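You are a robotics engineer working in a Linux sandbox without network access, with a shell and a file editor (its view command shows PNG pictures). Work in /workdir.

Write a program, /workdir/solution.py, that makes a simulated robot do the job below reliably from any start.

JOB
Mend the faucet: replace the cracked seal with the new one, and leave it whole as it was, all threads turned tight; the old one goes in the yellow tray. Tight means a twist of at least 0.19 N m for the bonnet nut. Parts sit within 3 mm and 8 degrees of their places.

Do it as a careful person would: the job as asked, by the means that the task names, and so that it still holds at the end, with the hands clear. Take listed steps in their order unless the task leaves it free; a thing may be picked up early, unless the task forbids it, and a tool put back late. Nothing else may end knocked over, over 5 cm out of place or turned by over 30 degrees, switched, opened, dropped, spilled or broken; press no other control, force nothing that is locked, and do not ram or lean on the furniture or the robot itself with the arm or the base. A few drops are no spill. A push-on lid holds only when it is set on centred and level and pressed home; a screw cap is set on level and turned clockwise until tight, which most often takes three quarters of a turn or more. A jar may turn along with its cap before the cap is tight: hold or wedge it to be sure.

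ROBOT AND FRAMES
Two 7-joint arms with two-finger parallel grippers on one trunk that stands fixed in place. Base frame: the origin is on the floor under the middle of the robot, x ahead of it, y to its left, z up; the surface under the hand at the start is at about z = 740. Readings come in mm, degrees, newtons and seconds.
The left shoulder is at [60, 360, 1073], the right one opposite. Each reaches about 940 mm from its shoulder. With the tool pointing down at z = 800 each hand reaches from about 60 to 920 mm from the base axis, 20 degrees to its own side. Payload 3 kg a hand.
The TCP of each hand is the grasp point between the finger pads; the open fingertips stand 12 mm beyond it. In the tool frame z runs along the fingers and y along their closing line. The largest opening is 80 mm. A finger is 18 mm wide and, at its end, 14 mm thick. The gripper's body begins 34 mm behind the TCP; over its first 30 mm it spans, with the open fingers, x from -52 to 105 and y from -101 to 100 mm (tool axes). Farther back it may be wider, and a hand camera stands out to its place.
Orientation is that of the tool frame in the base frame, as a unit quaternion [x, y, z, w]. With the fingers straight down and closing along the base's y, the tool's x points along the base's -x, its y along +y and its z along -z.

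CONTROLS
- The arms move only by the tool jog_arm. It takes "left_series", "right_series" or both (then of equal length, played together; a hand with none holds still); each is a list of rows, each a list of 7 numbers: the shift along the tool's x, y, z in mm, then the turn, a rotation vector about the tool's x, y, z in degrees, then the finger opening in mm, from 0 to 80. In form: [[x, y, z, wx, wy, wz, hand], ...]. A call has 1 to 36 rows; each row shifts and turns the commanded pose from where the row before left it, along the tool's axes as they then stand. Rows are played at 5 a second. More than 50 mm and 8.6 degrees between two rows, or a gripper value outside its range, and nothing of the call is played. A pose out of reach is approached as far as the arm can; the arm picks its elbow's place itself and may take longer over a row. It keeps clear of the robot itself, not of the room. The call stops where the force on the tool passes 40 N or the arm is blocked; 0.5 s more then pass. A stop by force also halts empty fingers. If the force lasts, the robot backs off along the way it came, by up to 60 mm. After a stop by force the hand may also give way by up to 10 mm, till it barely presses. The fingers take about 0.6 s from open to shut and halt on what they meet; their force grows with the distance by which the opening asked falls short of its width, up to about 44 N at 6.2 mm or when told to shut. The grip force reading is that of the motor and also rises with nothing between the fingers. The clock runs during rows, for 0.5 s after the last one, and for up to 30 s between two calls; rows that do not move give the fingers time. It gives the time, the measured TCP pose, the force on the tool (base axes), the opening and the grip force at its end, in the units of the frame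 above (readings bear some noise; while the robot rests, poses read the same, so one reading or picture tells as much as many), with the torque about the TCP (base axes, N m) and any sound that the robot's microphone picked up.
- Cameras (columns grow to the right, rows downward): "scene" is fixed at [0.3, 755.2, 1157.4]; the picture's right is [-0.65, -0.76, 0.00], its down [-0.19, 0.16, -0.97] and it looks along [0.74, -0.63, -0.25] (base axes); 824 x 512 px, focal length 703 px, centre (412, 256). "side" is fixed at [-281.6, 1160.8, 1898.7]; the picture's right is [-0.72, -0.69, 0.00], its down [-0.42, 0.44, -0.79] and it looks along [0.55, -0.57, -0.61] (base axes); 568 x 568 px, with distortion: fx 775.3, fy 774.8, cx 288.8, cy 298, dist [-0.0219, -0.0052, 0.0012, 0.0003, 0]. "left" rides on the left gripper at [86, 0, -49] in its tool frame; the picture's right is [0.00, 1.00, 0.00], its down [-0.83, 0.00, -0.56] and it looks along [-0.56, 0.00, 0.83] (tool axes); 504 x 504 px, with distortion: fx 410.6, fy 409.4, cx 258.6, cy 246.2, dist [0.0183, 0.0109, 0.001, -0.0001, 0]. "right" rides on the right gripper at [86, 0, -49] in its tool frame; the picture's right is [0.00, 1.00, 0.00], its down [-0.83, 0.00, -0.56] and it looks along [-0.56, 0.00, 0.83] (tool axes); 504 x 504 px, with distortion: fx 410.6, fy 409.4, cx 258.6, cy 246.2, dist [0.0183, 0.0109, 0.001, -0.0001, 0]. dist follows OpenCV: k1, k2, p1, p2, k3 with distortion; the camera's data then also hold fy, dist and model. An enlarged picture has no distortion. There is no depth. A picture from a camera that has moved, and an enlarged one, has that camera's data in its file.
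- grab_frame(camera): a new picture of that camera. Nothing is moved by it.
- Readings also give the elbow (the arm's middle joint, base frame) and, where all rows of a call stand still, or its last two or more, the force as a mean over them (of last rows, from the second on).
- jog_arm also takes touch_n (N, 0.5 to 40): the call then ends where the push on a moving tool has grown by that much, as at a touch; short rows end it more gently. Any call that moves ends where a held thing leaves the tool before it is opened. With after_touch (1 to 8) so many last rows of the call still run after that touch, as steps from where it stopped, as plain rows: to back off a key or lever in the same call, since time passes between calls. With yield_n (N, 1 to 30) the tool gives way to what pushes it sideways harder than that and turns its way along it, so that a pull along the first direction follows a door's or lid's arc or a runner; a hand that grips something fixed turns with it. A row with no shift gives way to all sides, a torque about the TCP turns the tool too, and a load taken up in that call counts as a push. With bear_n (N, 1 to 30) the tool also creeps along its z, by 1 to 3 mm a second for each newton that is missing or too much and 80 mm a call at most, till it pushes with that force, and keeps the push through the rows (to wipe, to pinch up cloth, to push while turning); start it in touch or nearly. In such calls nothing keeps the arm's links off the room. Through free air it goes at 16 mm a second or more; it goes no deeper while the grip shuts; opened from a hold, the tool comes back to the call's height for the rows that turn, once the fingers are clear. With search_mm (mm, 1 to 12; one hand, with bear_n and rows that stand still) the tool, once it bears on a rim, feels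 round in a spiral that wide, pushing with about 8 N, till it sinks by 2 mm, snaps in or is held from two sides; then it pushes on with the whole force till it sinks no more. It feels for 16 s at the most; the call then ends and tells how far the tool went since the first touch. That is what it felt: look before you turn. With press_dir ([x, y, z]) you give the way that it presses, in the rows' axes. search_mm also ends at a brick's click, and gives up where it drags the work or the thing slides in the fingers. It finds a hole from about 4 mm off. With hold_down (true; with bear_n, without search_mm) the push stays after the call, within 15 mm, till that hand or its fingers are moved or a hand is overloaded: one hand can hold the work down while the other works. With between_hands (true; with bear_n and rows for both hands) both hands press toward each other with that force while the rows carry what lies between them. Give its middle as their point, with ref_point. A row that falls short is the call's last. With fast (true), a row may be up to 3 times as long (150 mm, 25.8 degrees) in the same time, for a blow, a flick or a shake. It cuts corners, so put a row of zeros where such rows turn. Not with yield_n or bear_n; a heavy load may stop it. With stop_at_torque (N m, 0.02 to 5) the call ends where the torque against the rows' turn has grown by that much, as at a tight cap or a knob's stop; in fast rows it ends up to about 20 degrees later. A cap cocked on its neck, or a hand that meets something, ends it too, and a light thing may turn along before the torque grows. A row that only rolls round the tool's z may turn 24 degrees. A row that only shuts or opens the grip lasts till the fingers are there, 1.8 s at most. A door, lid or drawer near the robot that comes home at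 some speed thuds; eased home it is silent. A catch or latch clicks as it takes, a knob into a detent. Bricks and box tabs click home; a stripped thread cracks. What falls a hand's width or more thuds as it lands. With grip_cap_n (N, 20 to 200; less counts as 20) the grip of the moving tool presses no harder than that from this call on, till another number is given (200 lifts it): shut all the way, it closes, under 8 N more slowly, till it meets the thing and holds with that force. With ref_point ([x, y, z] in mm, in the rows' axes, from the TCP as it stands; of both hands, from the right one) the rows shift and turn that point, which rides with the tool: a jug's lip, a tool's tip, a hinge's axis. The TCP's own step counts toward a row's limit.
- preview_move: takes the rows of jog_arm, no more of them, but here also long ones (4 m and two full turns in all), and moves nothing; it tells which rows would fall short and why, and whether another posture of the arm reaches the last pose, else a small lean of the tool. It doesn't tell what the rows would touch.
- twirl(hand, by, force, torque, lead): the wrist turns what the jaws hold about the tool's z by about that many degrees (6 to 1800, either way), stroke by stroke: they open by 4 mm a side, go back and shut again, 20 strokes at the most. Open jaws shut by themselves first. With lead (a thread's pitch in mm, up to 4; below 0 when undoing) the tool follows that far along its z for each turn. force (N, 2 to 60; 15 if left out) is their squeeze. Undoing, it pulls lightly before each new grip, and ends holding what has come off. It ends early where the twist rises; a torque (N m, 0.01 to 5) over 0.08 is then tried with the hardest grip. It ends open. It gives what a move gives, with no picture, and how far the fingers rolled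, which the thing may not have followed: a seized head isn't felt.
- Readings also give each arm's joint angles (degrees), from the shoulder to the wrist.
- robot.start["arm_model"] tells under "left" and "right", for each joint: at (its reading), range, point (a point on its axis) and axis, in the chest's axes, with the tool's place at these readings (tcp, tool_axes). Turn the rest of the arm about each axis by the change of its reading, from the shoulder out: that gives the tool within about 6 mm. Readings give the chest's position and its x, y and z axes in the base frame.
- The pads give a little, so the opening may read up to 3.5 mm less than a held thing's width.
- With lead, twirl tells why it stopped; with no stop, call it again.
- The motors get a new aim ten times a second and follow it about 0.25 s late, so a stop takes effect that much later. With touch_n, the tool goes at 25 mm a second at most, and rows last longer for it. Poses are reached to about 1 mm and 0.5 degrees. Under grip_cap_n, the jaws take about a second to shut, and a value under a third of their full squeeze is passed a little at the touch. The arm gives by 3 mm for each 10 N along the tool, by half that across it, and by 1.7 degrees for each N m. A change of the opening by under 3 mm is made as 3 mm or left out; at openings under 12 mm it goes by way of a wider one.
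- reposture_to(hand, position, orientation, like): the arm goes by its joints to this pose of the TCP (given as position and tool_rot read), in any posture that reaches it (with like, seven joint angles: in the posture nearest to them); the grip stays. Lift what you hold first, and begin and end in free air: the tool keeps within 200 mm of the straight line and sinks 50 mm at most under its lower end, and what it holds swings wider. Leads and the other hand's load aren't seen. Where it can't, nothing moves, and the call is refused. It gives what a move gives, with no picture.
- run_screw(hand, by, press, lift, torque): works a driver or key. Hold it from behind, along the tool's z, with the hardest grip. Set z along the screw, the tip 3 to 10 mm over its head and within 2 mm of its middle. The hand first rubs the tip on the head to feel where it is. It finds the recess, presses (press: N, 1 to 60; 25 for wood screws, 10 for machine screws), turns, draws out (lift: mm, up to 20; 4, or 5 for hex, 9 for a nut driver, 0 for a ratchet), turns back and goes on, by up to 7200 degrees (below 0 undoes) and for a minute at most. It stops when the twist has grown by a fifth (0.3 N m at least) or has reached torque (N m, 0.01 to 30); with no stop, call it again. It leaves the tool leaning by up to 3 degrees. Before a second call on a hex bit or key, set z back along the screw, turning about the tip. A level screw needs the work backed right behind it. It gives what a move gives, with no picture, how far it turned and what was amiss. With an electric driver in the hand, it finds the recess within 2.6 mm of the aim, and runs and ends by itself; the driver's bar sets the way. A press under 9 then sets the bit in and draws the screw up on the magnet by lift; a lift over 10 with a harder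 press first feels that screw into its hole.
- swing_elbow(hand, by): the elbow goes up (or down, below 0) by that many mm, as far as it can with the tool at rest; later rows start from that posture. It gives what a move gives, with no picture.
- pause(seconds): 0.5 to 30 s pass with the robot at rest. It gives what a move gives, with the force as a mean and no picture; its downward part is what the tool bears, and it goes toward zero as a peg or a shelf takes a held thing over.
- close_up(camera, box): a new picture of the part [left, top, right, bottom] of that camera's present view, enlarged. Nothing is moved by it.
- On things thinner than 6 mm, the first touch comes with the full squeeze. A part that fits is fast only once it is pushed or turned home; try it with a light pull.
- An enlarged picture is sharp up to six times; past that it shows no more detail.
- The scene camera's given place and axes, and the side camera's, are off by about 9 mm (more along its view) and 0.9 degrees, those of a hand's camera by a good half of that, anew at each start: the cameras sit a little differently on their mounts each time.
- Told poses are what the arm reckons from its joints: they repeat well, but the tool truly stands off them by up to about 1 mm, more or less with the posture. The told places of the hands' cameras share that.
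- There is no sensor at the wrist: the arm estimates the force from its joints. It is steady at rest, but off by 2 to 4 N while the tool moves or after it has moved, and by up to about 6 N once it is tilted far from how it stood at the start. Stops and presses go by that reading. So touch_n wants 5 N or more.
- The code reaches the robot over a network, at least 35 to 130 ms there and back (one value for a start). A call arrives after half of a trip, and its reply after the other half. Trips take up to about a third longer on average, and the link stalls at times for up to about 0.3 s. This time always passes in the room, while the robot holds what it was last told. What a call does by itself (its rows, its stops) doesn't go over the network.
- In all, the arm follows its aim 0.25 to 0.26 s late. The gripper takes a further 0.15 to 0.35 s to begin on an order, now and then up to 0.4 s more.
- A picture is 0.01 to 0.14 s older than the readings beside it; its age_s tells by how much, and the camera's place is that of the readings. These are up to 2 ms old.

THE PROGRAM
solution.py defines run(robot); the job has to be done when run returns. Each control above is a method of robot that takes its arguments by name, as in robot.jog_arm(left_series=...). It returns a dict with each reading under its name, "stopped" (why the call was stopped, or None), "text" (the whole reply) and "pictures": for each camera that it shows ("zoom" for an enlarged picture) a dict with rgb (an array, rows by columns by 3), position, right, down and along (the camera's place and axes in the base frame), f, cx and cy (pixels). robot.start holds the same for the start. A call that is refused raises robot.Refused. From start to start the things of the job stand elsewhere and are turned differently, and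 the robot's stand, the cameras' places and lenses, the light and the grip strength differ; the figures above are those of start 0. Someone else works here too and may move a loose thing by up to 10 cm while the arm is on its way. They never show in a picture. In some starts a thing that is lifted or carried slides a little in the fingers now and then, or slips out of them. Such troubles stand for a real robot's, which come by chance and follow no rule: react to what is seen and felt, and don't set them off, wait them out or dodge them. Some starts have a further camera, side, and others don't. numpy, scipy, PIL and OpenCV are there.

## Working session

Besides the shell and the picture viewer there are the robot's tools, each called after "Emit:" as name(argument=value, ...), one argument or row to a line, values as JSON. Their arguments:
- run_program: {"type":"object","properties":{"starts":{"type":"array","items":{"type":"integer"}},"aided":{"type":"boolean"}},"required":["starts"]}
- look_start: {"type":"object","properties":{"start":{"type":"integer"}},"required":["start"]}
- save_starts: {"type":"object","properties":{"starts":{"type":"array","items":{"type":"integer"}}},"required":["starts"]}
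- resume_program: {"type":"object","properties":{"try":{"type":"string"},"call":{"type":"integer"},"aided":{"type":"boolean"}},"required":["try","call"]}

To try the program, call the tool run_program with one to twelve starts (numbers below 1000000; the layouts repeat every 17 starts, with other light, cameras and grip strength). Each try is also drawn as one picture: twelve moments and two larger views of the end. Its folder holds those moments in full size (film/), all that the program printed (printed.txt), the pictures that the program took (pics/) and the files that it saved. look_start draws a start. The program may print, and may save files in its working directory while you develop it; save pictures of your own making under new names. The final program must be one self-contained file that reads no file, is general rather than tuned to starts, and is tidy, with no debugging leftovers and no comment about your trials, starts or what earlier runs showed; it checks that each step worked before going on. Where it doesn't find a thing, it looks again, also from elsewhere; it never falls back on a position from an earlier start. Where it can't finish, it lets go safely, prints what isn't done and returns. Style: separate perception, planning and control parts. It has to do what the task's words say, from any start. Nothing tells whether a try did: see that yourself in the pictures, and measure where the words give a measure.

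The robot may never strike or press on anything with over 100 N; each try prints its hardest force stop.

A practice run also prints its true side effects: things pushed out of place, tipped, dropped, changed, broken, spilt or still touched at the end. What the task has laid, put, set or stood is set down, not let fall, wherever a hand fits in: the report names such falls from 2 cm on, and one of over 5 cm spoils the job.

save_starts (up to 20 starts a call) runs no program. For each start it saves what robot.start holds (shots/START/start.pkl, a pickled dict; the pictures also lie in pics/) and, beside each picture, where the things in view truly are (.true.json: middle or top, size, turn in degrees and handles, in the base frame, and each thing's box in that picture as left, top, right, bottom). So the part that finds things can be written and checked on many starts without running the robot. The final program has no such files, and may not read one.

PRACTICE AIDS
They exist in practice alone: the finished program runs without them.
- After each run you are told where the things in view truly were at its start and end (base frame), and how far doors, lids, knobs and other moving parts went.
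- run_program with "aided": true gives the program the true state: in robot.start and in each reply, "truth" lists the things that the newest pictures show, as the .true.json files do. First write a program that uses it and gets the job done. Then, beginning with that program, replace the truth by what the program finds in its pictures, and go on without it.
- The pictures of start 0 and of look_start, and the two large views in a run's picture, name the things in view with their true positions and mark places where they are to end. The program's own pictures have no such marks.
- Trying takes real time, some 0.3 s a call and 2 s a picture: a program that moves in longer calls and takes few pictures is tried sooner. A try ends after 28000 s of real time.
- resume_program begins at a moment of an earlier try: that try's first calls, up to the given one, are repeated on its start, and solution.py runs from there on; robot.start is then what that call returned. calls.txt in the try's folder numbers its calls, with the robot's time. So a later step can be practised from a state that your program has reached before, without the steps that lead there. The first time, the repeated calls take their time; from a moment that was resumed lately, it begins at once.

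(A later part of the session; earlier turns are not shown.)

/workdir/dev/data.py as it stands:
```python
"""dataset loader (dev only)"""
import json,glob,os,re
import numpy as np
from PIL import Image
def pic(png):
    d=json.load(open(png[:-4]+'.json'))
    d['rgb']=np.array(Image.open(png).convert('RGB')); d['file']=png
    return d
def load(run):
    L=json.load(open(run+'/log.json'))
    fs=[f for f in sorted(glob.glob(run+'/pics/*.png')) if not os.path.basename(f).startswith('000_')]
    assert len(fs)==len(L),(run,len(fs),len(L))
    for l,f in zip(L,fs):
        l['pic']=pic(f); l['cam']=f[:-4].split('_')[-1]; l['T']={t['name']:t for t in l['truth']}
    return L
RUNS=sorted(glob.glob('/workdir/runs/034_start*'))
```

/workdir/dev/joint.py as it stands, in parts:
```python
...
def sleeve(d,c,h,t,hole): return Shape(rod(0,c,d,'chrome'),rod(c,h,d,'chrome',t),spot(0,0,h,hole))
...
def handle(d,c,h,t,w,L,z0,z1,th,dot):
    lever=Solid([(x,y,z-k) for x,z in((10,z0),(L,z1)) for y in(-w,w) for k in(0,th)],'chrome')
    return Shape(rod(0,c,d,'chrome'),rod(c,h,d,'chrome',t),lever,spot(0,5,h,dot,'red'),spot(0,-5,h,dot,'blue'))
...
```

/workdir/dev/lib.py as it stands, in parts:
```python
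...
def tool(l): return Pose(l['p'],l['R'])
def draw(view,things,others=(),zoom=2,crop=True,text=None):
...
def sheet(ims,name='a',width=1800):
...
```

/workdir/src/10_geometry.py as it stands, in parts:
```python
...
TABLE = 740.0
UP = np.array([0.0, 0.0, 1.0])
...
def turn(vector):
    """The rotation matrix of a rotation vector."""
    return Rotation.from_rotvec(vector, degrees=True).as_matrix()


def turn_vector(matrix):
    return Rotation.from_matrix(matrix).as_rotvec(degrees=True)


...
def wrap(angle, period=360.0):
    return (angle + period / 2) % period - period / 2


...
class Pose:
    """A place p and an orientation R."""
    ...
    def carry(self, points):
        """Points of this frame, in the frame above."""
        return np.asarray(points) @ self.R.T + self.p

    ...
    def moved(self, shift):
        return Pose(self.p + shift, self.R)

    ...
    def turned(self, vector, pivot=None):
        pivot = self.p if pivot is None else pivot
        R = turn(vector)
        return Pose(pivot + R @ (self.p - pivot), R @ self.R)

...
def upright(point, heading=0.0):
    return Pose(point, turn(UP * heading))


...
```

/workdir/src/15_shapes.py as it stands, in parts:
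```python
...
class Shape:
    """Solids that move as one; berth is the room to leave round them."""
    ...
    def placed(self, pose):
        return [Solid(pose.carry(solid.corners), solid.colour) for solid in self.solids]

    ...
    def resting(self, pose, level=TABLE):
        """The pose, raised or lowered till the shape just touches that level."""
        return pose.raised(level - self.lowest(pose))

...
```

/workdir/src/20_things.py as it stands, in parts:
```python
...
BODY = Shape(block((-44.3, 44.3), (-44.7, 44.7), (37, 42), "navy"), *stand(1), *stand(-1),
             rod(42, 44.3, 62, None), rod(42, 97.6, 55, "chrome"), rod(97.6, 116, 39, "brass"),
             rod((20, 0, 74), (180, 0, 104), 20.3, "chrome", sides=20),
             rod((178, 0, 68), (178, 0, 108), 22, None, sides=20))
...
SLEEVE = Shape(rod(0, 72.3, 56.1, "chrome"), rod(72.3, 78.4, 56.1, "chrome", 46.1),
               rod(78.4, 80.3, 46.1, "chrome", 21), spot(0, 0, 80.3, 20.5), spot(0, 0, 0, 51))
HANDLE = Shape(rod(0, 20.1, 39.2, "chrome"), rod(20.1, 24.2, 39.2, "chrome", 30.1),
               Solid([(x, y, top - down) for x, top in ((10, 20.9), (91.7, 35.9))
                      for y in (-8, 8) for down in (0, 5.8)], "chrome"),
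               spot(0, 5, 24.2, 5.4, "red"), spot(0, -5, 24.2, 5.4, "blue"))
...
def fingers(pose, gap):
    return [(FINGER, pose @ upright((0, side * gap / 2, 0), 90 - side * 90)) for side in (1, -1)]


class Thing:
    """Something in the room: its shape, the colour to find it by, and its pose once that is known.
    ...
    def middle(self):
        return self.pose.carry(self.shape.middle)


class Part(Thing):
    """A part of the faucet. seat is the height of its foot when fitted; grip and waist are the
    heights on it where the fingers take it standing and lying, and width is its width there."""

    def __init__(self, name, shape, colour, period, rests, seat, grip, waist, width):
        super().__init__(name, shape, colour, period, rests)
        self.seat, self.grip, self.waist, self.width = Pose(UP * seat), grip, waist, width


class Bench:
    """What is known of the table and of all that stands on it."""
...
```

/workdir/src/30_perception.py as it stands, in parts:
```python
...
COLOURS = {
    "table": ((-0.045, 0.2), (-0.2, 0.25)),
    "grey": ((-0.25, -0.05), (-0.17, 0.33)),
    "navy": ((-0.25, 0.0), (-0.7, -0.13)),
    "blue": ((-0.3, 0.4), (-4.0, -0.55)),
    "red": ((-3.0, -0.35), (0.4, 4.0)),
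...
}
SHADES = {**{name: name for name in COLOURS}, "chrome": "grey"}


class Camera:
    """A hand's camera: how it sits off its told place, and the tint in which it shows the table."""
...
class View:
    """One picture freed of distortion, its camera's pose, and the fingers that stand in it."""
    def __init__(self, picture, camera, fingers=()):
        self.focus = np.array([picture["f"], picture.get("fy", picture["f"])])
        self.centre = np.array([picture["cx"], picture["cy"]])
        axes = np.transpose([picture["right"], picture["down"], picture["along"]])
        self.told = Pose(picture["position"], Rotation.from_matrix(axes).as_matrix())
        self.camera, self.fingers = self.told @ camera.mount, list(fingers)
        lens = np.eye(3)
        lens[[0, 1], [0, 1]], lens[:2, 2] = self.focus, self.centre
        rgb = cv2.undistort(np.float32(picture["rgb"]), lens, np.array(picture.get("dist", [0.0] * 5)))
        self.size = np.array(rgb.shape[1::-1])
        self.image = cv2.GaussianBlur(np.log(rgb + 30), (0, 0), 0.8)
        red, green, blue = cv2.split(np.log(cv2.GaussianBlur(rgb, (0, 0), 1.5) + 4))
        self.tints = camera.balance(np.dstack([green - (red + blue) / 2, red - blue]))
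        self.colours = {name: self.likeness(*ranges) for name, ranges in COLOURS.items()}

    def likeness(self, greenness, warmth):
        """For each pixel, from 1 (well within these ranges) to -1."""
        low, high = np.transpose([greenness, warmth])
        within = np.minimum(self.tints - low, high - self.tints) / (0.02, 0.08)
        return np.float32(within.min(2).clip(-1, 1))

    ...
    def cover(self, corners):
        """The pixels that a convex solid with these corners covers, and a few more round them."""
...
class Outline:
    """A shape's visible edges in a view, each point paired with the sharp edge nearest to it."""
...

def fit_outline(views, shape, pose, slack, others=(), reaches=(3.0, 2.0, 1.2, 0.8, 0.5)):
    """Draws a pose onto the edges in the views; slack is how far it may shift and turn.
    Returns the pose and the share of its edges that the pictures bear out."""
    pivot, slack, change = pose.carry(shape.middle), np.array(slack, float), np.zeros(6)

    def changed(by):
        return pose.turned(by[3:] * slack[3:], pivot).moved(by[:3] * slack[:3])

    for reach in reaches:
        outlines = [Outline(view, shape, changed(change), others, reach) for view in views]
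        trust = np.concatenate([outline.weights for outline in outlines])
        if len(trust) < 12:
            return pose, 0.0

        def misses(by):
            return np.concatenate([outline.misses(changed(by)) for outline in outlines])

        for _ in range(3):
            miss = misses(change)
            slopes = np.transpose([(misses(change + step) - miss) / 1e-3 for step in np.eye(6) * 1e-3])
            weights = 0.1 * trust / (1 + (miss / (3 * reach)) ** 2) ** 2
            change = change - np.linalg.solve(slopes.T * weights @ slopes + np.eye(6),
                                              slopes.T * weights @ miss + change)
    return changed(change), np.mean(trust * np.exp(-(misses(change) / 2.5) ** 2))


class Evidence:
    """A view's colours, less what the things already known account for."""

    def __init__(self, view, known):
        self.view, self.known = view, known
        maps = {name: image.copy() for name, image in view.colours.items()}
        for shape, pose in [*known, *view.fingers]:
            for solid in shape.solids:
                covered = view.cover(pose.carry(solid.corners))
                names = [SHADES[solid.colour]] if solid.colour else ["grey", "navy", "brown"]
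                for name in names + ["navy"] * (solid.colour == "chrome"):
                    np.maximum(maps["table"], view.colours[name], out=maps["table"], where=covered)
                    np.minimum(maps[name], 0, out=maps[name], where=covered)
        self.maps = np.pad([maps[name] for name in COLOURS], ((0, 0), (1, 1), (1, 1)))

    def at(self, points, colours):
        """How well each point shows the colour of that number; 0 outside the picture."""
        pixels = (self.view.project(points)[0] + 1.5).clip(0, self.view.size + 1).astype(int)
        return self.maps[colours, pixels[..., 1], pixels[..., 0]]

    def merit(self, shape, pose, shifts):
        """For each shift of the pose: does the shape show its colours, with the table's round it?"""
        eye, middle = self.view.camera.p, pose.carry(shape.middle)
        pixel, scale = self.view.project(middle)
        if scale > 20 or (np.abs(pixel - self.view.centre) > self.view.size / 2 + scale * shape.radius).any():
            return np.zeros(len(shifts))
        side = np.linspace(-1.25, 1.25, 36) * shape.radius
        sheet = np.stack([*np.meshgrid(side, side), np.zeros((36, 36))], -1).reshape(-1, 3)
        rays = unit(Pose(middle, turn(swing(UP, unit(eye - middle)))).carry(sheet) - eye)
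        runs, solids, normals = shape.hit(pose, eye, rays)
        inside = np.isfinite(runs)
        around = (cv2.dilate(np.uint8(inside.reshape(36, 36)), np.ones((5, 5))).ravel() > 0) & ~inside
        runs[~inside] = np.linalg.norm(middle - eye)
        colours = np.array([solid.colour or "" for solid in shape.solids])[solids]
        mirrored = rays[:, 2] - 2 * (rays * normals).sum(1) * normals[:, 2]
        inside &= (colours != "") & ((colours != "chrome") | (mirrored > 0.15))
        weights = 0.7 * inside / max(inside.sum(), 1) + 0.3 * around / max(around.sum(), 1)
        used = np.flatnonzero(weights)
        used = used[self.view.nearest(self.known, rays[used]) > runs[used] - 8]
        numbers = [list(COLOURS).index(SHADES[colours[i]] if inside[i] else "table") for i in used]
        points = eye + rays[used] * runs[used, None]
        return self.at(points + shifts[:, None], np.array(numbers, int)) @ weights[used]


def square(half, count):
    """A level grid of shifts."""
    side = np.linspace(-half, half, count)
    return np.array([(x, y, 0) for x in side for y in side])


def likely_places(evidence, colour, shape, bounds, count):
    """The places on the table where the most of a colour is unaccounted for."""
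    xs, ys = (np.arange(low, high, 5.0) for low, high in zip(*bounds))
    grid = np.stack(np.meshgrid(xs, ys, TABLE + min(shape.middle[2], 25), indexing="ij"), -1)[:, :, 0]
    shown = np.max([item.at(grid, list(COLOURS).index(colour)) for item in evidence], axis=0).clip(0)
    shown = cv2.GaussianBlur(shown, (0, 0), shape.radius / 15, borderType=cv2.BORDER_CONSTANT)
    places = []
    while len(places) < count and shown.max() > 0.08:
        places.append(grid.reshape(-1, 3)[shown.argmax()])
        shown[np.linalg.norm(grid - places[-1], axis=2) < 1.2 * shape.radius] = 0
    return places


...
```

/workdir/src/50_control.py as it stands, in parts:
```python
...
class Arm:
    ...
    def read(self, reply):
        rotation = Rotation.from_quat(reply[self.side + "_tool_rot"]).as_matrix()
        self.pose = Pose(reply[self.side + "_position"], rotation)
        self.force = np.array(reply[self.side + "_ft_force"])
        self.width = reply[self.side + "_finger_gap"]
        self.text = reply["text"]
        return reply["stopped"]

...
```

View /workdir/v/a.png

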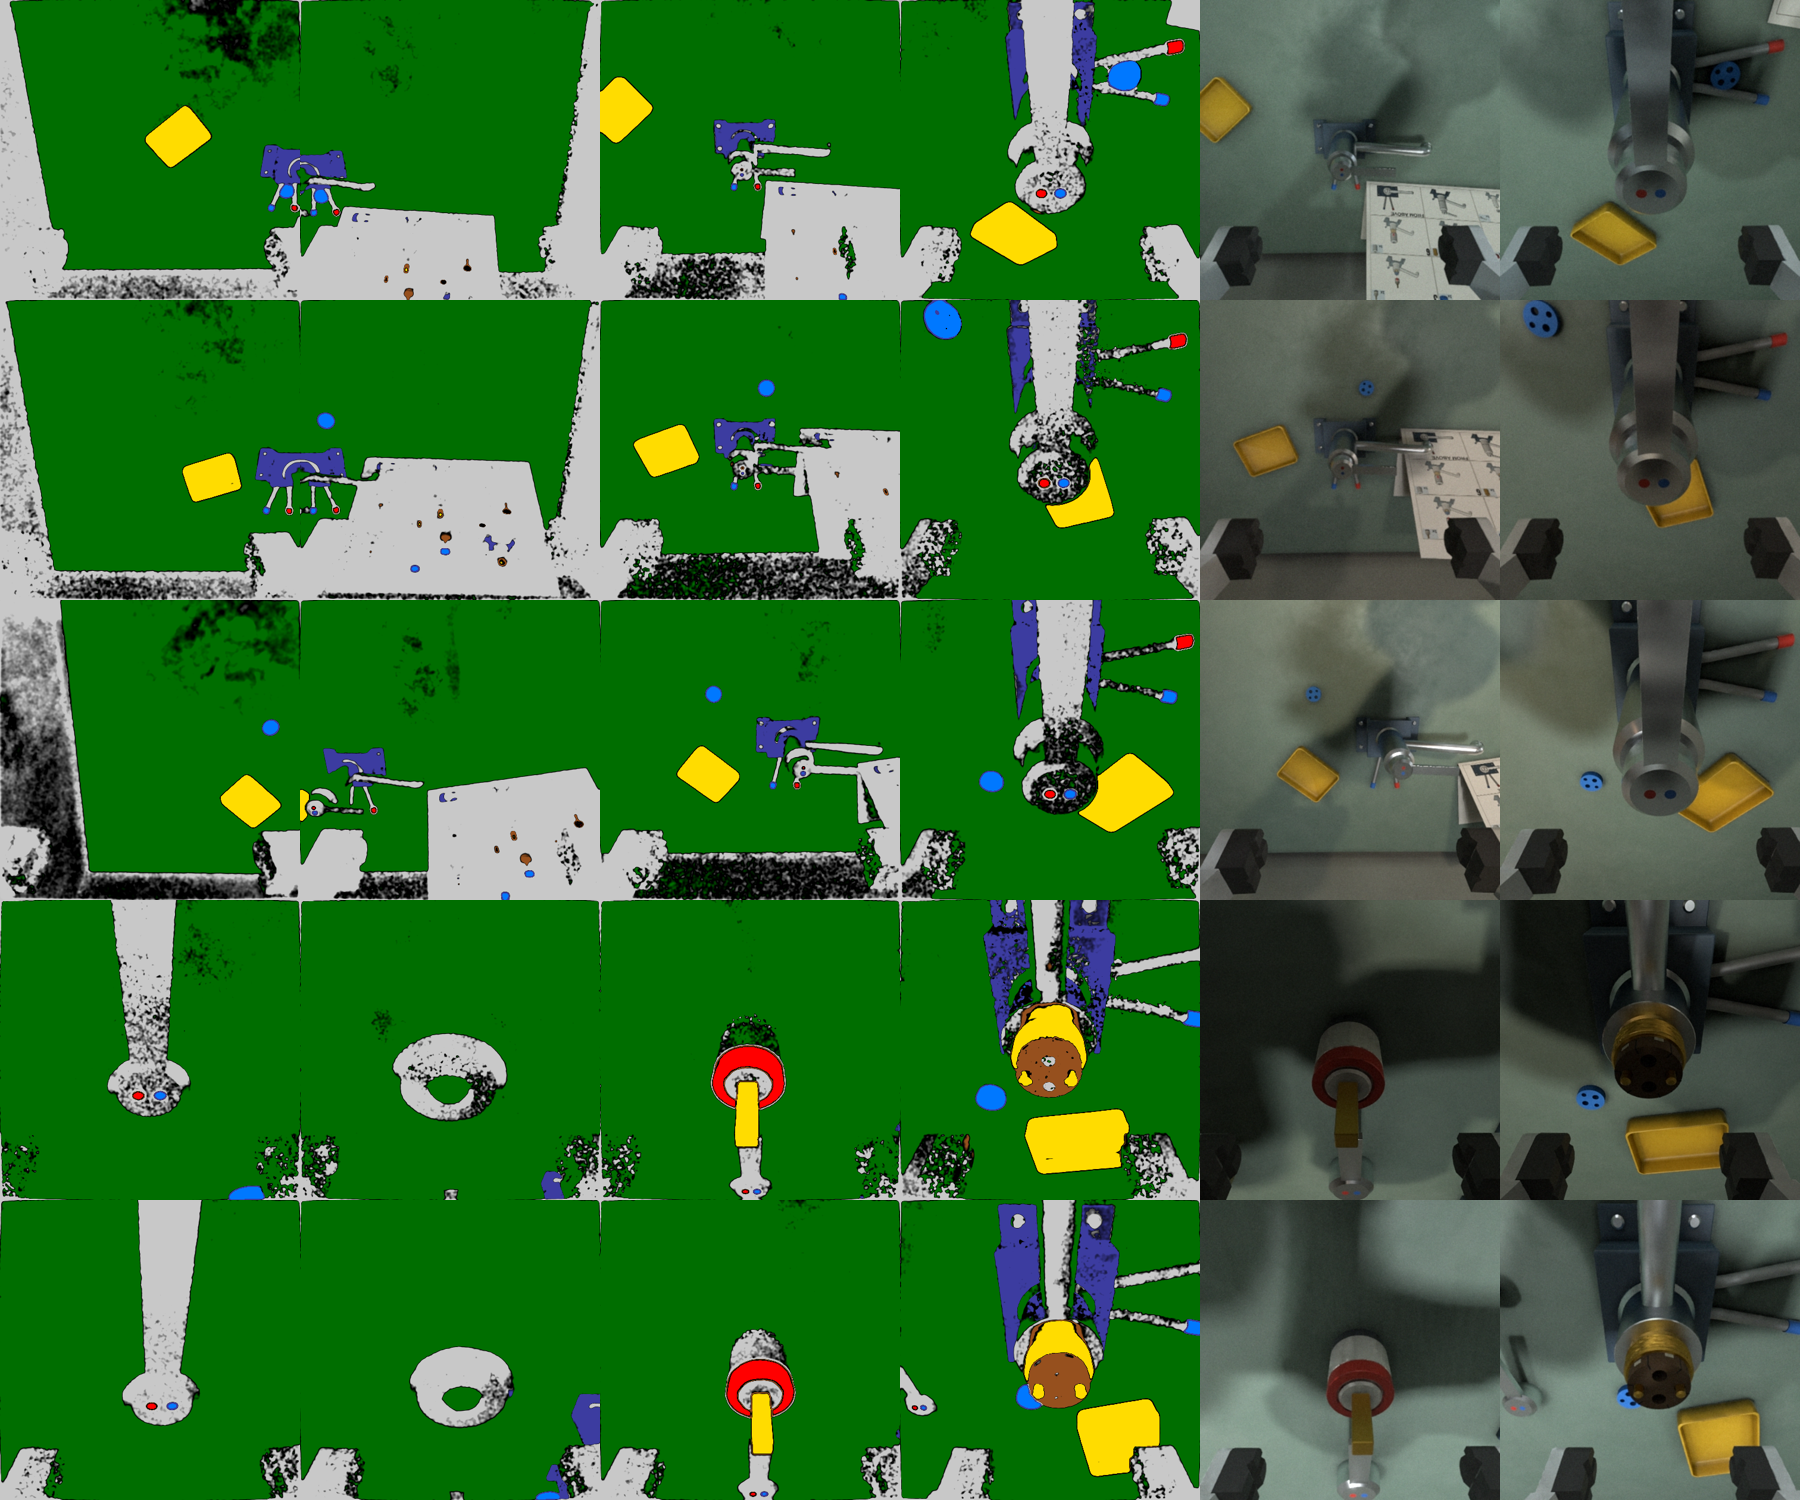

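```bash
cd /workdir; python3 - <<'E'
s=open('src/30_perception.py').read()
s=s.replace('''        self.colours = {name: self.likeness(*ranges) for name, ranges in COLOURS.items()}
''','''        hidden = [self.cover(pose.carry(solid.corners)) for shape, pose in self.fingers for solid in shape.solids]
        self.colours = {name: self.likeness(*ranges) * ~np.any(hidden, axis=0) for name, ranges in COLOURS.items()}
''')
s=s.replace("for shape, pose in [*known, *view.fingers]:","for shape, pose in known:")
a=s.index("def likely_places")
s=s[:a]+'''def level_grid(bounds, z):
    xs, ys = (np.arange(low, high, 5.0) for low, high in zip(*bounds))
    return np.stack(np.meshgrid(xs, ys, z, indexing="ij"), -1)[:, :, 0]


def table_bounds(views):
    """The lowest and the highest x and y of the table top, as far as the views show it."""
    grid = level_grid([(0, -1200), (1500, 1200)], TABLE)
    shown = np.max([Evidence(view, []).at(grid, NUMBERS["table"]) for view in views], axis=0) > 0.5
    _, patches = cv2.connectedComponents(cv2.morphologyEx(np.uint8(shown), cv2.MORPH_OPEN, np.ones((9, 9))))
    top = grid[patches == np.bincount(patches.ravel())[1:].argmax() + 1, :2]
    return np.percentile(top, (0.3, 99.7), axis=0)


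def likely_places(evidence, thing, bounds, count):
    """The places within the bounds where the most of the thing's colour is unaccounted for."""
    grid, size = level_grid(bounds, TABLE + min(thing.shape.middle[2], 40)), min(thing.shape.radius, 150)
    shown = np.max([item.at(grid, NUMBERS[thing.colour]) for item in evidence], axis=0).clip(0)
    shown = cv2.GaussianBlur(shown, (0, 0), size / 15, borderType=cv2.BORDER_CONSTANT)
    places = []
    while len(places) < count and shown.max() > 0.05:
        places.append(grid.reshape(-1, 3)[shown.argmax()])
        shown[np.linalg.norm(grid - places[-1], axis=2) < 1.2 * size] = 0
    return places


def match_colours(evidence, shape, guesses, span, turn_span):
    """Slides and turns the guesses to where the colours agree best; gives (merit, pose), best first."""
    def slid(pose, shifts):
        merit = sum(item.merit(shape, pose, shifts) for item in evidence)
        return merit.max(), pose.moved(shifts[merit.argmax()])

    def best_of(results, count):
        return sorted(results, key=lambda result: -result[0])[:count]

    results = best_of([slid(guess, square(span, 15)) for guess in guesses], 5)
    for share in (0.5, 0.25, 0.12):
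        angles = {-share * turn_span, 0.0, share * turn_span}
        results = [best_of([slid(pose.turned(UP * angle, pose.carry(shape.middle)), square(span * share / 2, 7))
                            for angle in angles], 1)[0] for _, pose in results]
    return best_of(results, 3)


def fit_resting(views, thing, pose, known):
    """Fits a thing that rests near this pose, trying each turn about its axis that looks different."""
    slack = (5, 5, 0.5, 0.3, 0.3, 10) if abs(pose.R[2, 2]) > 0.999 else (5, 5, 1.5, 5, 5, 10)
    reaches = np.array([3.0, 2.0, 1.2, 0.8, 0.5]) * max(thing.shape.radius / 60, 1)
    pose, support = fit_outline(views, thing.shape, pose, slack, known, reaches)
    spins = np.arange(15, thing.period, 15) if thing.period < 360 and thing.shape.radius < 60 else []
    fits = [fit_outline(views, thing.shape, pose @ upright((0, 0, 0), wrap(spin, thing.period)), slack, known,
                        reaches[2:]) for spin in spins]
    return max([(pose, support + 0.005), *fits], key=lambda fit: fit[1])


def identify(views, thing, known, bounds):
    """Where in the views the thing most likely rests, and how well the pictures bear that out."""
    evidence = [Evidence(view, known) for view in views]
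    guesses = [pose for place in likely_places(evidence, thing, bounds, 3) for pose in thing.postures(place)]
    found = [(None, 0.0)]
    for merit, pose in match_colours(evidence, thing.shape, guesses, min(0.8 * thing.shape.radius, 120), 20):
        pose, support = fit_resting(views, thing, pose, known)
        found.append((pose, support * min(merit, 1.0)))
    return max(found, key=lambda fit: fit[1])
'''
s=s.replace('''SHADES = {**{name: name for name in COLOURS}, "chrome": "grey"}''','''SHADES = {**{name: name for name in COLOURS}, "chrome": "grey"}
NUMBERS = {name: list(COLOURS).index(shade) for name, shade in SHADES.items()}''')
s=s.replace('''[list(COLOURS).index(SHADES[colours[i]] if inside[i] else "table") for i in used]''','''[NUMBERS[colours[i] if inside[i] else "table"] for i in used]''')
open('src/30_perception.py','w').write(s)
s=open('src/20_things.py').read()
s=s.replace('''        return self.pose.carry(self.shape.middle)

''','''        return self.pose.carry(self.shape.middle)

    def postures(self, place, step=20):
        """The poses in which it may rest on the table with its middle over that place."""
        for rest in self.rests:
            tipped = Pose(R=turn(rest))
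            for heading in np.arange(0, max(self.period, 1) if abs(tipped.R[2, 2]) > 0.9 else 360, step):
                pose = tipped.turned(UP * heading)
                yield self.shape.resting(pose.moved(place - pose.carry(self.shape.middle)))

''',1)
open('src/20_things.py','w').write(s)
E
cat > dev/t_search.py <<'E'
from lib import *
ims=[]
def one(r):
    B=Bench(); L=load(r); T={}
    for l in L: T.update(l['T'])
    C=dict(left=Camera(),right=Camera())
    vs=[View(l['pic'],C[l['cam']],fingers(tool(l),l['gap'])) for l in L if l['tag']=='survey']
    t0=time.time(); b=table_bounds(vs); F=np.array(T['trim sleeve']['centre'][:2])
    out=f'{r[-7:]} bounds {(b-F).ravel().round()}'
    W=Thing('whole',Shape(*BODY.solids,*SLEEVE.placed(B.sleeve.seat),*HANDLE.placed(B.handle.seat)),'navy')
    known=[]
    for th,n,key,dy in ((W,'trim sleeve','centre',180),(B.leaflet,'faucet leaflet','centre',90),(B.tray,'scrap','top',0),(B.new_seal,'new seal','centre',0)):
        t0=time.time(); p,s=identify(vs,th,known,b)
        if p is None: out+=f' | {th.name} NONE'; continue
        known.append((th.shape,p))
        out+=f" | {th.name} {(p.p[:2]-T[n][key][:2]).round()} {wrap(p.heading-T[n]['yaw']-dy,th.period):.0f} s{s:.2f} {time.time()-t0:.1f}s" if n in T else f' | {th.name} {p.p} not in truth s{s:.2f}'
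    print(out,flush=True)
    return [draw(v,known,zoom=1,crop=False).resize((450,450)) for v in vs]
from multiprocessing import Pool
cv2.setNumThreads(1)
with Pool(2) as P: R=P.map(one,sorted(glob.glob('/workdir/runs/036_*')))
sheet([i for r in R[:4] for i in r[1:]])
E
cd dev; time python3 t_search.py
```

```text
start21 bounds [-365. -655.  365.  640.] | whole [ 1. -1.] 0 s0.51 7.4s | leaflet [-0. -2.] -0 s0.69 3.5s | tray [  3. -10.] -1 s0.43 3.2s | new seal [ 1. -1.] -1 s0.72 6.4s
start18 bounds [-370. -640.  365.  640.] | whole [4. 3.] -1 s0.45 5.2s | leaflet [3. 8.] -178 s0.52 3.8s | tray [-1.  5.] -3 s0.37 3.0s | new seal [3. 4.] 1 s0.47 8.6s
_start2 bounds [-415. -660.  365.  633.] | whole [-6. -8.] -0 s0.54 4.9s | leaflet [-3. -6.] 176 s0.37 3.1s | tray [ -5. -10.] -1 s0.50 3.2s | new seal [-7. -9.] 0 s0.82 7.2s
start24 bounds [-370. -645.  365.  650.] | whole [ 2. -0.] -0 s0.54 5.7s | leaflet [-2.  3.] 180 s0.60 3.6s | tray [2. 3.] -0 s0.44 3.2s | new seal [-1. -4.] 1 s0.63 7.0s
start28 bounds [-420. -665.  370.  635.] | whole [-2.  1.] 0 s0.59 5.6s | leaflet [2. 5.] -180 s0.45 3.0s | tray [ 2. -4.] 0 s0.48 4.3s | new seal [-3. -0.] 0 s0.39 7.3s
start25 bounds [-420. -640.  365.  640.] | whole [-5. -5.] -0 s0.53 5.9s | leaflet [ 0. -7.] 179 s0.59 3.8s | tray [-4. -1.] -1 s0.45 3.6s | new seal [-3. -1.] 1 s0.58 7.8s
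start29 bounds [-420. -660.  375.  645.] | whole [  2. -12.] -1 s0.49 6.1s | leaflet [ 130. -106.] -91 s0.47 3.8s | tray [  2. -12.] -0 s0.52 3.6s | new seal [  4. -11.] -0 s0.79 8.1s
start26 bounds [-370. -650.  385.  655.] | whole [ 7. -4.] -1 s0.47 6.1s | leaflet [14.  8.] 179 s0.39 3.9s | tray [11. -3.] -0 s0.39 4.4s | new seal [ 0. -3.] 2 s0.59 8.9s
start32 bounds [-370. -650.  370.  640.] | whole [2. 5.] -0 s0.50 8.4s | leaflet [8. 7.] -179 s0.46 5.6s | tray [2. 1.] 0 s0.35 6.8s | new seal [1. 6.] -2 s0.58 8.2s
start30 bounds [-370. -645.  370.  640.] | whole [-1. -8.] -1 s0.49 11.2s | leaflet [ 1. -7.] 179 s0.38 4.3s | tray [-2. -9.] -2 s0.33 6.6s | new seal [-5. -5.] 0 s0.55 8.8s
start31 bounds [-370. -645.  365.  605.] | whole [-1.  1.] 1 s0.52 5.4s | leaflet [-2. -6.] 179 s0.33 3.6s | tray [-2.  2.] 0 s0.48 4.1s | new seal [-2.  0.] 2 s0.62 8.1s
start33 bounds [-365. -645.  375.  650.] | whole [-4.  1.] 0 s0.55 6.0s | leaflet [-2.  4.] 178 s0.34 3.5s | tray [1. 4.] 1 s0.52 3.4s | new seal [-3.  2.] 2 s0.39 9.1s
real	2m24.525s
user	4m41.671s
sys	0m1.590s
```

View /workdir/v/a.png

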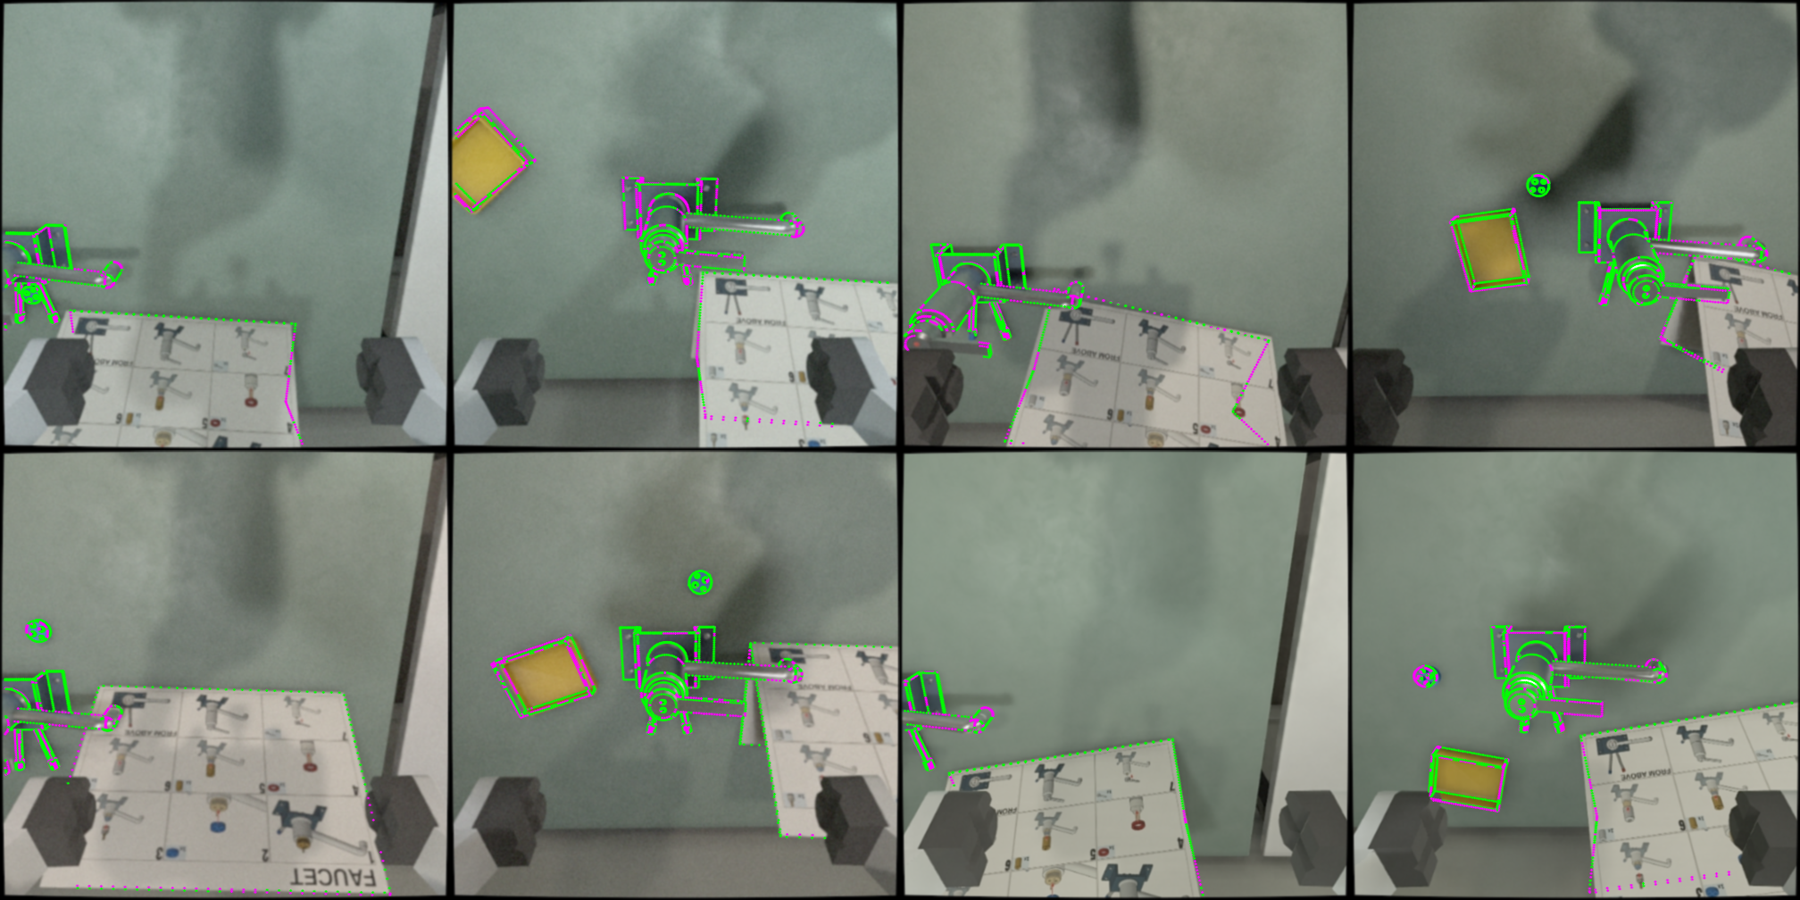

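```bash
cd /workdir; cat >> src/30_perception.py <<'E'


def calibrate(views, shape, pose, slack):
    """From one camera's views of a shape from several sides: the camera's true mount, the shape's
    pose (slack is how far that may shift and turn), and how well the pictures bear them out."""
    slack, change = np.array([5, 5, 7, 0.5, 0.5, 0.5, *slack]), np.zeros(12)

    def changed(by):
        shift, twist, move, spin = (by * slack).reshape(4, 3)
        mount = Pose(shift, turn(twist))
        for view in views:
            view.camera = view.told @ mount
        return mount, pose.turned(spin).moved(move)

    def misses(by):
        place = changed(by)[1]
        return np.concatenate([*(0.3 * outline.weights * outline.misses(place) for outline in outlines), by])

    for reaches in ((9, 6, 4, 3, 2, 1.2), (2, 1.2, 0.8)):
        fits = [fit_outline([view], shape, changed(change)[1], (8, 8, 8, 1, 1, 3), (), reaches) for view in views]
        outlines = [Outline(view, shape, fit[0], (), 0.7) for view, fit in zip(views, fits)]
        change = least_squares(misses, change, loss="soft_l1", f_scale=0.3).x
    mount, pose = changed(change)
    return mount, pose, fit_outline(views, shape, pose, slack[6:], (), [0.5])[1]
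E
cat > dev/t_cal.py <<'E'
from lib import *
def one(r):
    B=Bench(); L=load(r); T={}
    for l in L: T.update(l['T'])
    C=dict(left=Camera(),right=Camera())
    vs=[View(l['pic'],C[l['cam']],fingers(tool(l),l['gap'])) for l in L]
    F=np.array([*T['trim sleeve']['centre'][:2],740.])
    W=Shape(*BODY.solids,*SLEEVE.placed(B.sleeve.seat),*HANDLE.placed(B.handle.seat))
    sv=[v for v,l in zip(vs,L) if l['tag']=='survey']
    p,s=fit_outline(sv,W,upright(F,90),(8,8,.5,.3,.3,5),(),(8,6,4,3,2,1))
    out=r[-7:]; M={}
    for cam,slack in (('left',(10,10,1,.2,.2,3)),('right',(1,1,1,.2,.2,.3))):
        t0=time.time()
        cv=[v for v,l in zip(vs,L) if l['cam']==cam and l['tag']=='cal']
        m,q,s=calibrate(cv,W,p,slack); M[cam]=np.r_[m.p,turn_vector(m.R)]
        if cam=='left': p=q
        out+=f' | {cam} n{len(cv)} m{M[cam].round(1)} F{(q.p-F).round(1)} {q.heading-90:.1f} s{s:.2f} {time.time()-t0:.0f}s'
        if cam=='left':
            v=vs[-1]; v.camera=v.told@m; h,s=fit_outline([v],W,q,(5,5,.3,.2,.2,3)); out+=f' hover{(h.p-q.p).round(1)}'
    print(out,flush=True); return r,M
from multiprocessing import Pool
cv2.setNumThreads(1)
with Pool(2) as P: R=P.map(one,sorted(glob.glob('/workdir/runs/036_*')))
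pickle.dump(dict(R),open('/workdir/dev/mounts36.pkl','wb'))
E
cd dev; time python3 t_cal.py
```

```text
start18 | left n5 m[ 2.8 -3.7 -7.6  0.1 -0.2  0.4] F[ 0.3 -0.5 -3.7] -0.2 s0.50 4s hover[ 0.5 -0.1  0. ] | right n3 m[-3.3 -2.5  3.6 -0.7 -0.2  0.7] F[ 0.9 -0.7 -3.7] -0.3 s0.56 2s
start21 | left n5 m[-0.6 -0.4 -5.1 -0.1  0.4 -0.1] F[ 0.7  0.6 -3.7] 0.5 s0.50 5s hover[-0.3  0.5 -0. ] | right n3 m[ 3.8 -4.4  1.8 -0.4  0.2  0.2] F[ 0.5 -0.9 -3.7] -0.3 s0.55 3s
_start2 | left n5 m[-0.2  0.3  7.4 -0.5  0.7 -1.7] F[-1.2 -4.2 -0.3] 1.8 s0.46 5s hover[-0.8  0.7  0.5] | right n1 m[-0.3  1.   8.3  0.1  1.3 -1. ] F[-1.2 -4.3 -0.3] 1.6 s0.56 1s
start24 | left n5 m[-1.5 -4.6  2.9 -0.2 -0.   0.2] F[-0.3  0.4 -7. ] -0.1 s0.51 5s hover[-0.1  0.7 -0. ] | right n3 m[-1.5 -4.3  4.5 -0.   0.3 -0. ] F[-0.5 -1.1 -7. ] 0.0 s0.56 3s
start25 | left n5 m[ -1.8  64.5 -94.6  -0.3   0.8  -0.8] F[ -0.2  -0.4 115.2] 0.0 s0.41 5s hover[-0.9  0.6 -0.3] | right n3 m[-12.3  -0.8  -3.8   0.9   2.3  -2.3] F[ -9.3  -6.2 115.2] 3.0 s0.11 4s
start28 | left n5 m[-0.1  1.5  5.8 -0.  -0.3  0.4] F[-0.1 -0.9  1.5] -0.3 s0.52 5s hover[ 0.5 -0.  -0. ] | right n1 m[ 5.  -3.  -3.5 -0.1  0.7 -0.6] F[-0.  -0.9  1.5] -0.3 s0.58 1s
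start26 | left n5 m[ 1.7 -2.1 11.   0.8 -0.4 -0.7] F[-0.2 -0.4 -2. ] 0.3 s0.39 5s hover[ 0.  -0.3 -0.4] | right n3 m[ 3.6 -2.5  2.7 -0.3 -0.1  0. ] F[ 0.3  0.2 -1.9] -0.6 s0.58 3s
start29 | left n5 m[  -1.8  123.6 -175.5   -0.     1.5   -3.2] F[ -1.1  -3.7 219.1] 3.3 s0.39 6s hover[-2.3  0.4  0.9] | right n3 m[19.  -2.7 20.6 -2.6 -3.7  4.7] F[ -2.5  -2.8 219.2] -2.1 s0.14 2s
start30 | left n5 m[ 0.9  1.6 -0.1  0.1  0.6 -1.8] F[ 0.3 -1.8  0.4] 1.1 s0.44 4s hover[-1.4  1.2  0.2] | right n3 m[-1.   1.  -4.  -0.3  0.1  0.3] F[ 1.8 -1.   0.3] -0.2 s0.56 2s
start32 | left n5 m[-2.6 -2.2  3.5 -0.  -0.2 -0.1] F[ 0.   0.4 -0.7] 0.1 s0.47 4s hover[ 0.5 -0.3  0. ] | right n3 m[-3.5 -0.5 -4.8 -0.2  0.6 -0.7] F[ 0.7 -0.6 -0.8] 0.5 s0.53 3s
start31 | left n5 m[-2.9 -3.5 -0.4 -0.5  0.   0.3] F[ 0.3 -1.2 -2.3] 0.0 s0.50 5s hover[0.2 0.6 0.1] | right n3 m[ 1.5  0.   3.7 -0.  -0.4 -0.8] F[-0.9 -1.  -2.2] 0.1 s0.53 3s
start33 | left n5 m[-0.8  0.2  3.9 -0.7 -0.2  0.4] F[ 1.1 -0.9  0.9] -0.1 s0.44 5s hover[-0.7  1.1 -0.4] | right n3 m[ 0.2 -0.3  0.1  0.1 -0.5  0.7] F[0.9 0.1 0.9] -0.3 s0.55 3s
real	1m9.281s
user	2m13.911s
sys	0m2.215s
```

```bash
cd /workdir; python3 - <<'E'
s=open('src/30_perception.py').read()
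a=s.index("def fit_outline"); b=s.index("class Evidence")
s=s[:a]+'''def settle(outlines, posed, change, tolerance):
    """Improves the unknowns (each in units of its slack) from which posed makes the shape's pose.
    Edge points that miss by more than the tolerance count for little."""
    def misses(by):
        pose = posed(by)
        return np.concatenate([outline.misses(pose) for outline in outlines])

    trust, ones = np.concatenate([outline.weights for outline in outlines]), np.eye(len(change))
    for _ in range(3):
        miss = misses(change)
        slopes = np.transpose([(misses(change + step) - miss) / 1e-3 for step in ones * 1e-3])
        weights = 0.1 * trust / (1 + (miss / tolerance) ** 2) ** 2
        change = change - np.linalg.solve(slopes.T * weights @ slopes + ones, slopes.T * weights @ miss + change)
    return change, (trust @ np.exp(-(misses(change) / 2.5) ** 2)) / max(len(trust), 30)


def fit_outline(views, shape, pose, slack, others=(), reaches=(3.0, 2.0, 1.2, 0.8, 0.5)):
    """Draws a pose onto the edges in the views; slack is how far it may shift and turn.
    Returns the pose and the share of its edges that the pictures bear out."""
    def posed(by):
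        shift, twist = (by * slack).reshape(2, 3)
        return pose.turned(twist, pose.carry(shape.middle)).moved(shift)

    change = np.zeros(6)
    for reach in reaches:
        outlines = [Outline(view, shape, posed(change), others, reach) for view in views]
        change, support = settle(outlines, posed, change, 3 * reach)
    return posed(change), support


def calibrate(views, shape, pose, slack):
    """From one camera's views of a shape from several sides: the camera's true mount, the shape's
    pose (slack is how far that may shift and turn), and how well the pictures bear them out."""
    def mounted(by):
        return Pose(by[6:9] * (4, 4, 6), turn(by[9:] * 0.45))

    def posed(by):
        for view in views:
            view.camera = view.told @ mounted(by)
        shift, twist = (by[:6] * slack).reshape(2, 3)
        return pose.turned(twist).moved(shift)

    change = np.zeros(12)
    for reaches in ((9, 6, 4, 3, 2, 1.2), (2, 1.2, 0.8)):
        singly = [fit_outline([view], shape, posed(change), (8, 8, 8, 1, 1, 3), (), reaches)[0] for view in views]
        outlines = [Outline(view, shape, own, (), 0.7) for view, own in zip(views, singly)]
        for tolerance in (100, 20, 8, 4):
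            change, support = settle(outlines, posed, change, tolerance)
    return mounted(change), posed(change), support


'''+s[b:s.index("\n\ndef calibrate(views, shape, pose, slack):")]
open('src/30_perception.py','w').write(s)
E
sed -i 's/from scipy.optimize import least_squares\n//' src/10_geometry.py; sed -i '/least_squares/d' src/10_geometry.py
cd dev; sed -i "s/and l\['tag'\]=='cal'\]/and l['tag'] in ('cal','survey')]/; s/(10,10,1,.2,.2,3)/(10,10,.3,.05,.05,3)/; s/(1,1,1,.2,.2,.3)/(.3,.3,.3,.05,.05,.1)/" t_cal.py; time python3 t_cal.py
```

```text
start18 | left n7 m[ 1.8 -4.5 -8.4 -0.1 -0.   0.2] F[ 0.5 -0.2 -3.3] 0.1 s0.52 4s hover[ 0.1 -0.1  0.1] | right n4 m[-4.6 -2.6  3.1 -0.8  0.   0.5] F[ 0.8 -0.4 -3.3] 0.0 s0.56 2s
start21 | left n7 m[-0.1 -0.2 -4.8 -0.   0.2  0.1] F[ 0.9  0.6 -3.7] 0.1 s0.51 5s hover[-0.1  0.4 -0.1] | right n4 m[ 2.8 -4.4  1.8 -0.4  0.4 -0. ] F[ 0.4 -0.6 -3.7] -0.0 s0.56 2s
_start2 | left n7 m[ 2.5  0.5  8.  -0.5  0.1  0.1] F[ 0.  -3.2 -0.4] -0.5 s0.47 5s hover[0.6 0.1 0.4] | right n2 m[ 6.  -1.4  9.  -0.4  0.2  0.4] F[-0.1 -3.2 -0.3] -0.4 s0.58 1s
start24 | left n7 m[-1.7 -4.8  1.7 -0.3  0.   0. ] F[-0.4  0.4 -6.3] 0.1 s0.52 5s hover[-0.3  0.9  0.1] | right n4 m[-1.7 -4.6  3.  -0.2  0.4  0.1] F[-0.6 -0.8 -6.1] -0.0 s0.57 3s
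start25 | left n7 m[ 0.2  3.1 -0.8  0.   0.4 -0.4] F[-0.7 -0.5  2.3] -0.2 s0.49 5s hover[ 0.3  0.3 -0.2] | right n4 m[  2.7  -1.9 -11.6  -0.4  -0.5  -0.1] F[-0.6 -0.2  2.3] -0.2 s0.55 2s
start28 | left n7 m[-0.7  0.9  5.9 -0.1 -0.2  0.1] F[-0.2 -0.9  0.7] 0.1 s0.52 5s hover[0.2 0.2 0.1] | right n2 m[ 4.8 -3.5 -2.6 -0.1  0.7 -0.7] F[-0.1 -0.8  0.7] -0.1 s0.59 1s
start26 | left n7 m[-0.1 -7.6 12.5  0.  -0.1 -0.1] F[ 1. -0. -2.] -0.2 s0.50 5s hover[ 0.2  0.4 -0.3] | right n4 m[ 2.1 -2.3  2.7 -0.3  0.2 -0.3] F[ 0.2  0.4 -1.9] -0.2 s0.58 3s
start29 | left n7 m[ 4.8  2.3  8.3  0.4 -0.1 -0.4] F[-1.1 -3.2  0.3] 0.3 s0.40 5s hover[-0.3  0.8  0.2] | right n4 m[3.5 0.7 2.6 0.2 0.7 0.1] F[-0.2 -2.   0.4] -0.0 s0.54 3s
start30 | left n7 m[ 2.1  1.8 -0.3  0.1  0.4 -0.9] F[ 0.5 -0.9  0.3] 0.0 s0.48 5s hover[-0.1  0.6  0.1] | right n4 m[-1.7  0.9 -4.4 -0.3  0.2  0.2] F[ 1.5 -1.   0.3] -0.1 s0.55 3s
start32 | left n7 m[-2.6 -2.4  3.7 -0.  -0.3 -0.4] F[-0.1  0.1 -1.1] 0.2 s0.51 5s hover[-0.1  0.1  0.2] | right n4 m[-2.5 -0.9 -4.4 -0.2  0.4 -0.3] F[ 0.6 -0.4 -1.1] 0.0 s0.53 2s
start33 | left n7 m[-1.1  3.   3.3 -0.2 -0.1  0.3] F[ 0.7 -1.1  1. ] 0.0 s0.52 5s hover[-0.6  1.2 -0.1] | right n4 m[-1.3 -0.3 -0.2  0.1 -0.2  0.4] F[0.8 0.2 1. ] 0.0 s0.55 2s
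start31 | left n7 m[-3.  -3.5 -1.  -0.5  0.1  0.4] F[ 0.2 -1.3 -1.9] -0.0 s0.52 5s hover[0.3 0.7 0.2] | right n4 m[ 1.7 -0.   3.3 -0.1 -0.4 -0.7] F[-0.8 -1.  -1.9] -0.0 s0.53 2s
real	1m3.264s
user	2m3.038s
sys	0m1.724s
```

```bash
cd /workdir/dev; cat > t_cal2.py <<'E'
from lib import *
ims=[]
for r in sys.argv[1:]:
    B=Bench(); L=load(r); T={}
    for l in L: T.update(l['T'])
    C=dict(left=Camera(),right=Camera())
    vs=[View(l['pic'],C[l['cam']],fingers(tool(l),l['gap'])) for l in L]
    F=np.array([*T['trim sleeve']['centre'][:2],740.])
    W=Shape(*BODY.solids,*SLEEVE.placed(B.sleeve.seat),*HANDLE.placed(B.handle.seat))
    cv=[v for v,l in zip(vs,L) if l['cam']=='left' and l['tag'] in ('cal','survey','hover')]
    m,q,s=calibrate(cv,W,upright(F,90),(10,10,.01,.01,.01,3))
    print(r,m.p,turn_vector(m.R),q.p-F,q.heading-90,s)
    for v in cv:
        h,s=fit_outline([v],W,q,(8,8,8,1,1,3)); print('  ',v.told.p-F,h.carry((0,0,100))-q.carry((0,0,100)),turn_vector(h.R@q.R.T),round(s,2))
    ims+=[draw(v,[(W,q)],zoom=1.6) for v in cv[2:]]
sheet(ims)
E
python3 t_cal2.py ../runs/036_start{2,29}
```

```text
../runs/036_start2 [2.29 0.93 8.74] [-0.45  0.21  0.16] [ 0.15 -1.71  0.  ] -0.19715110729690366 0.4980232175898162
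   [-311.3  259.8  578.4] [ 1.1  -0.16  0.02] [ 0.04  0.14 -0.05] 0.56
   [-231.4  -80.2  578.1] [-0.15 -0.74 -0.58] [-0.23 -0.03  0.59] 0.6
   [-129.3 -107.9  387.5] [-0.26 -0.09  0.15] [-0.24  0.08  0.2 ] 0.55
   [-115.6   42.9  323.8] [-0.12 -0.05  0.17] [ 0.03  0.12 -0.24] 0.53
   [-24.1 143.2 356.7] [0.05 0.35 0.28] [-0.44 -0.16  0.14] 0.57
   [ 94.3  79.  322. ] [ 0.02 -0.34 -0.82] [-0.19 -0.34  0.45] 0.49
   [121.8 -20.6 323.3] [-0.23  0.   -0.12] [-0.36 -0.19  0.18] 0.49
   [  0.5  85.3 290. ] [ 0.28  0.1  -0.46] [-0.05 -0.23  0.08] 0.46
../runs/036_start29 [4.38 1.05 8.49] [0.2  0.15 0.09] [-0.2  -0.32 -0.  ] -0.21640372233275684 0.4794255167090816
   [-312.1  359.4  578.6] [-0.6   0.16  2.02] [ 0.62  0.63 -0.23] 0.51
   [-230.9   18.6  578.6] [ 0.58  0.1  -0.58] [-0.27 -0.01 -0.06] 0.59
   [-140.5  -92.5  388.6] [ 0.3   0.09 -0.41] [-0.36  0.13  0.07] 0.51
   [-109.7   56.6  323.6] [ 0.03 -0.43 -0.24] [-0.07  0.18 -0.09] 0.49
   [ -7.1 144.6 356.5] [-0.15  0.57  0.29] [-0.52  0.02  0.01] 0.54
   [102.9  65.1 322.5] [-0.09 -0.29 -0.62] [-0.09 -0.23  0.34] 0.45
   [116.9 -37.6 323.9] [ 0.09 -0.16  0.39] [-0.22 -0.02  0.26] 0.46
   [ -0.4  85.4 290.8] [ 0.33  0.39 -0.26] [-0.2  -0.12  0.05] 0.45
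```

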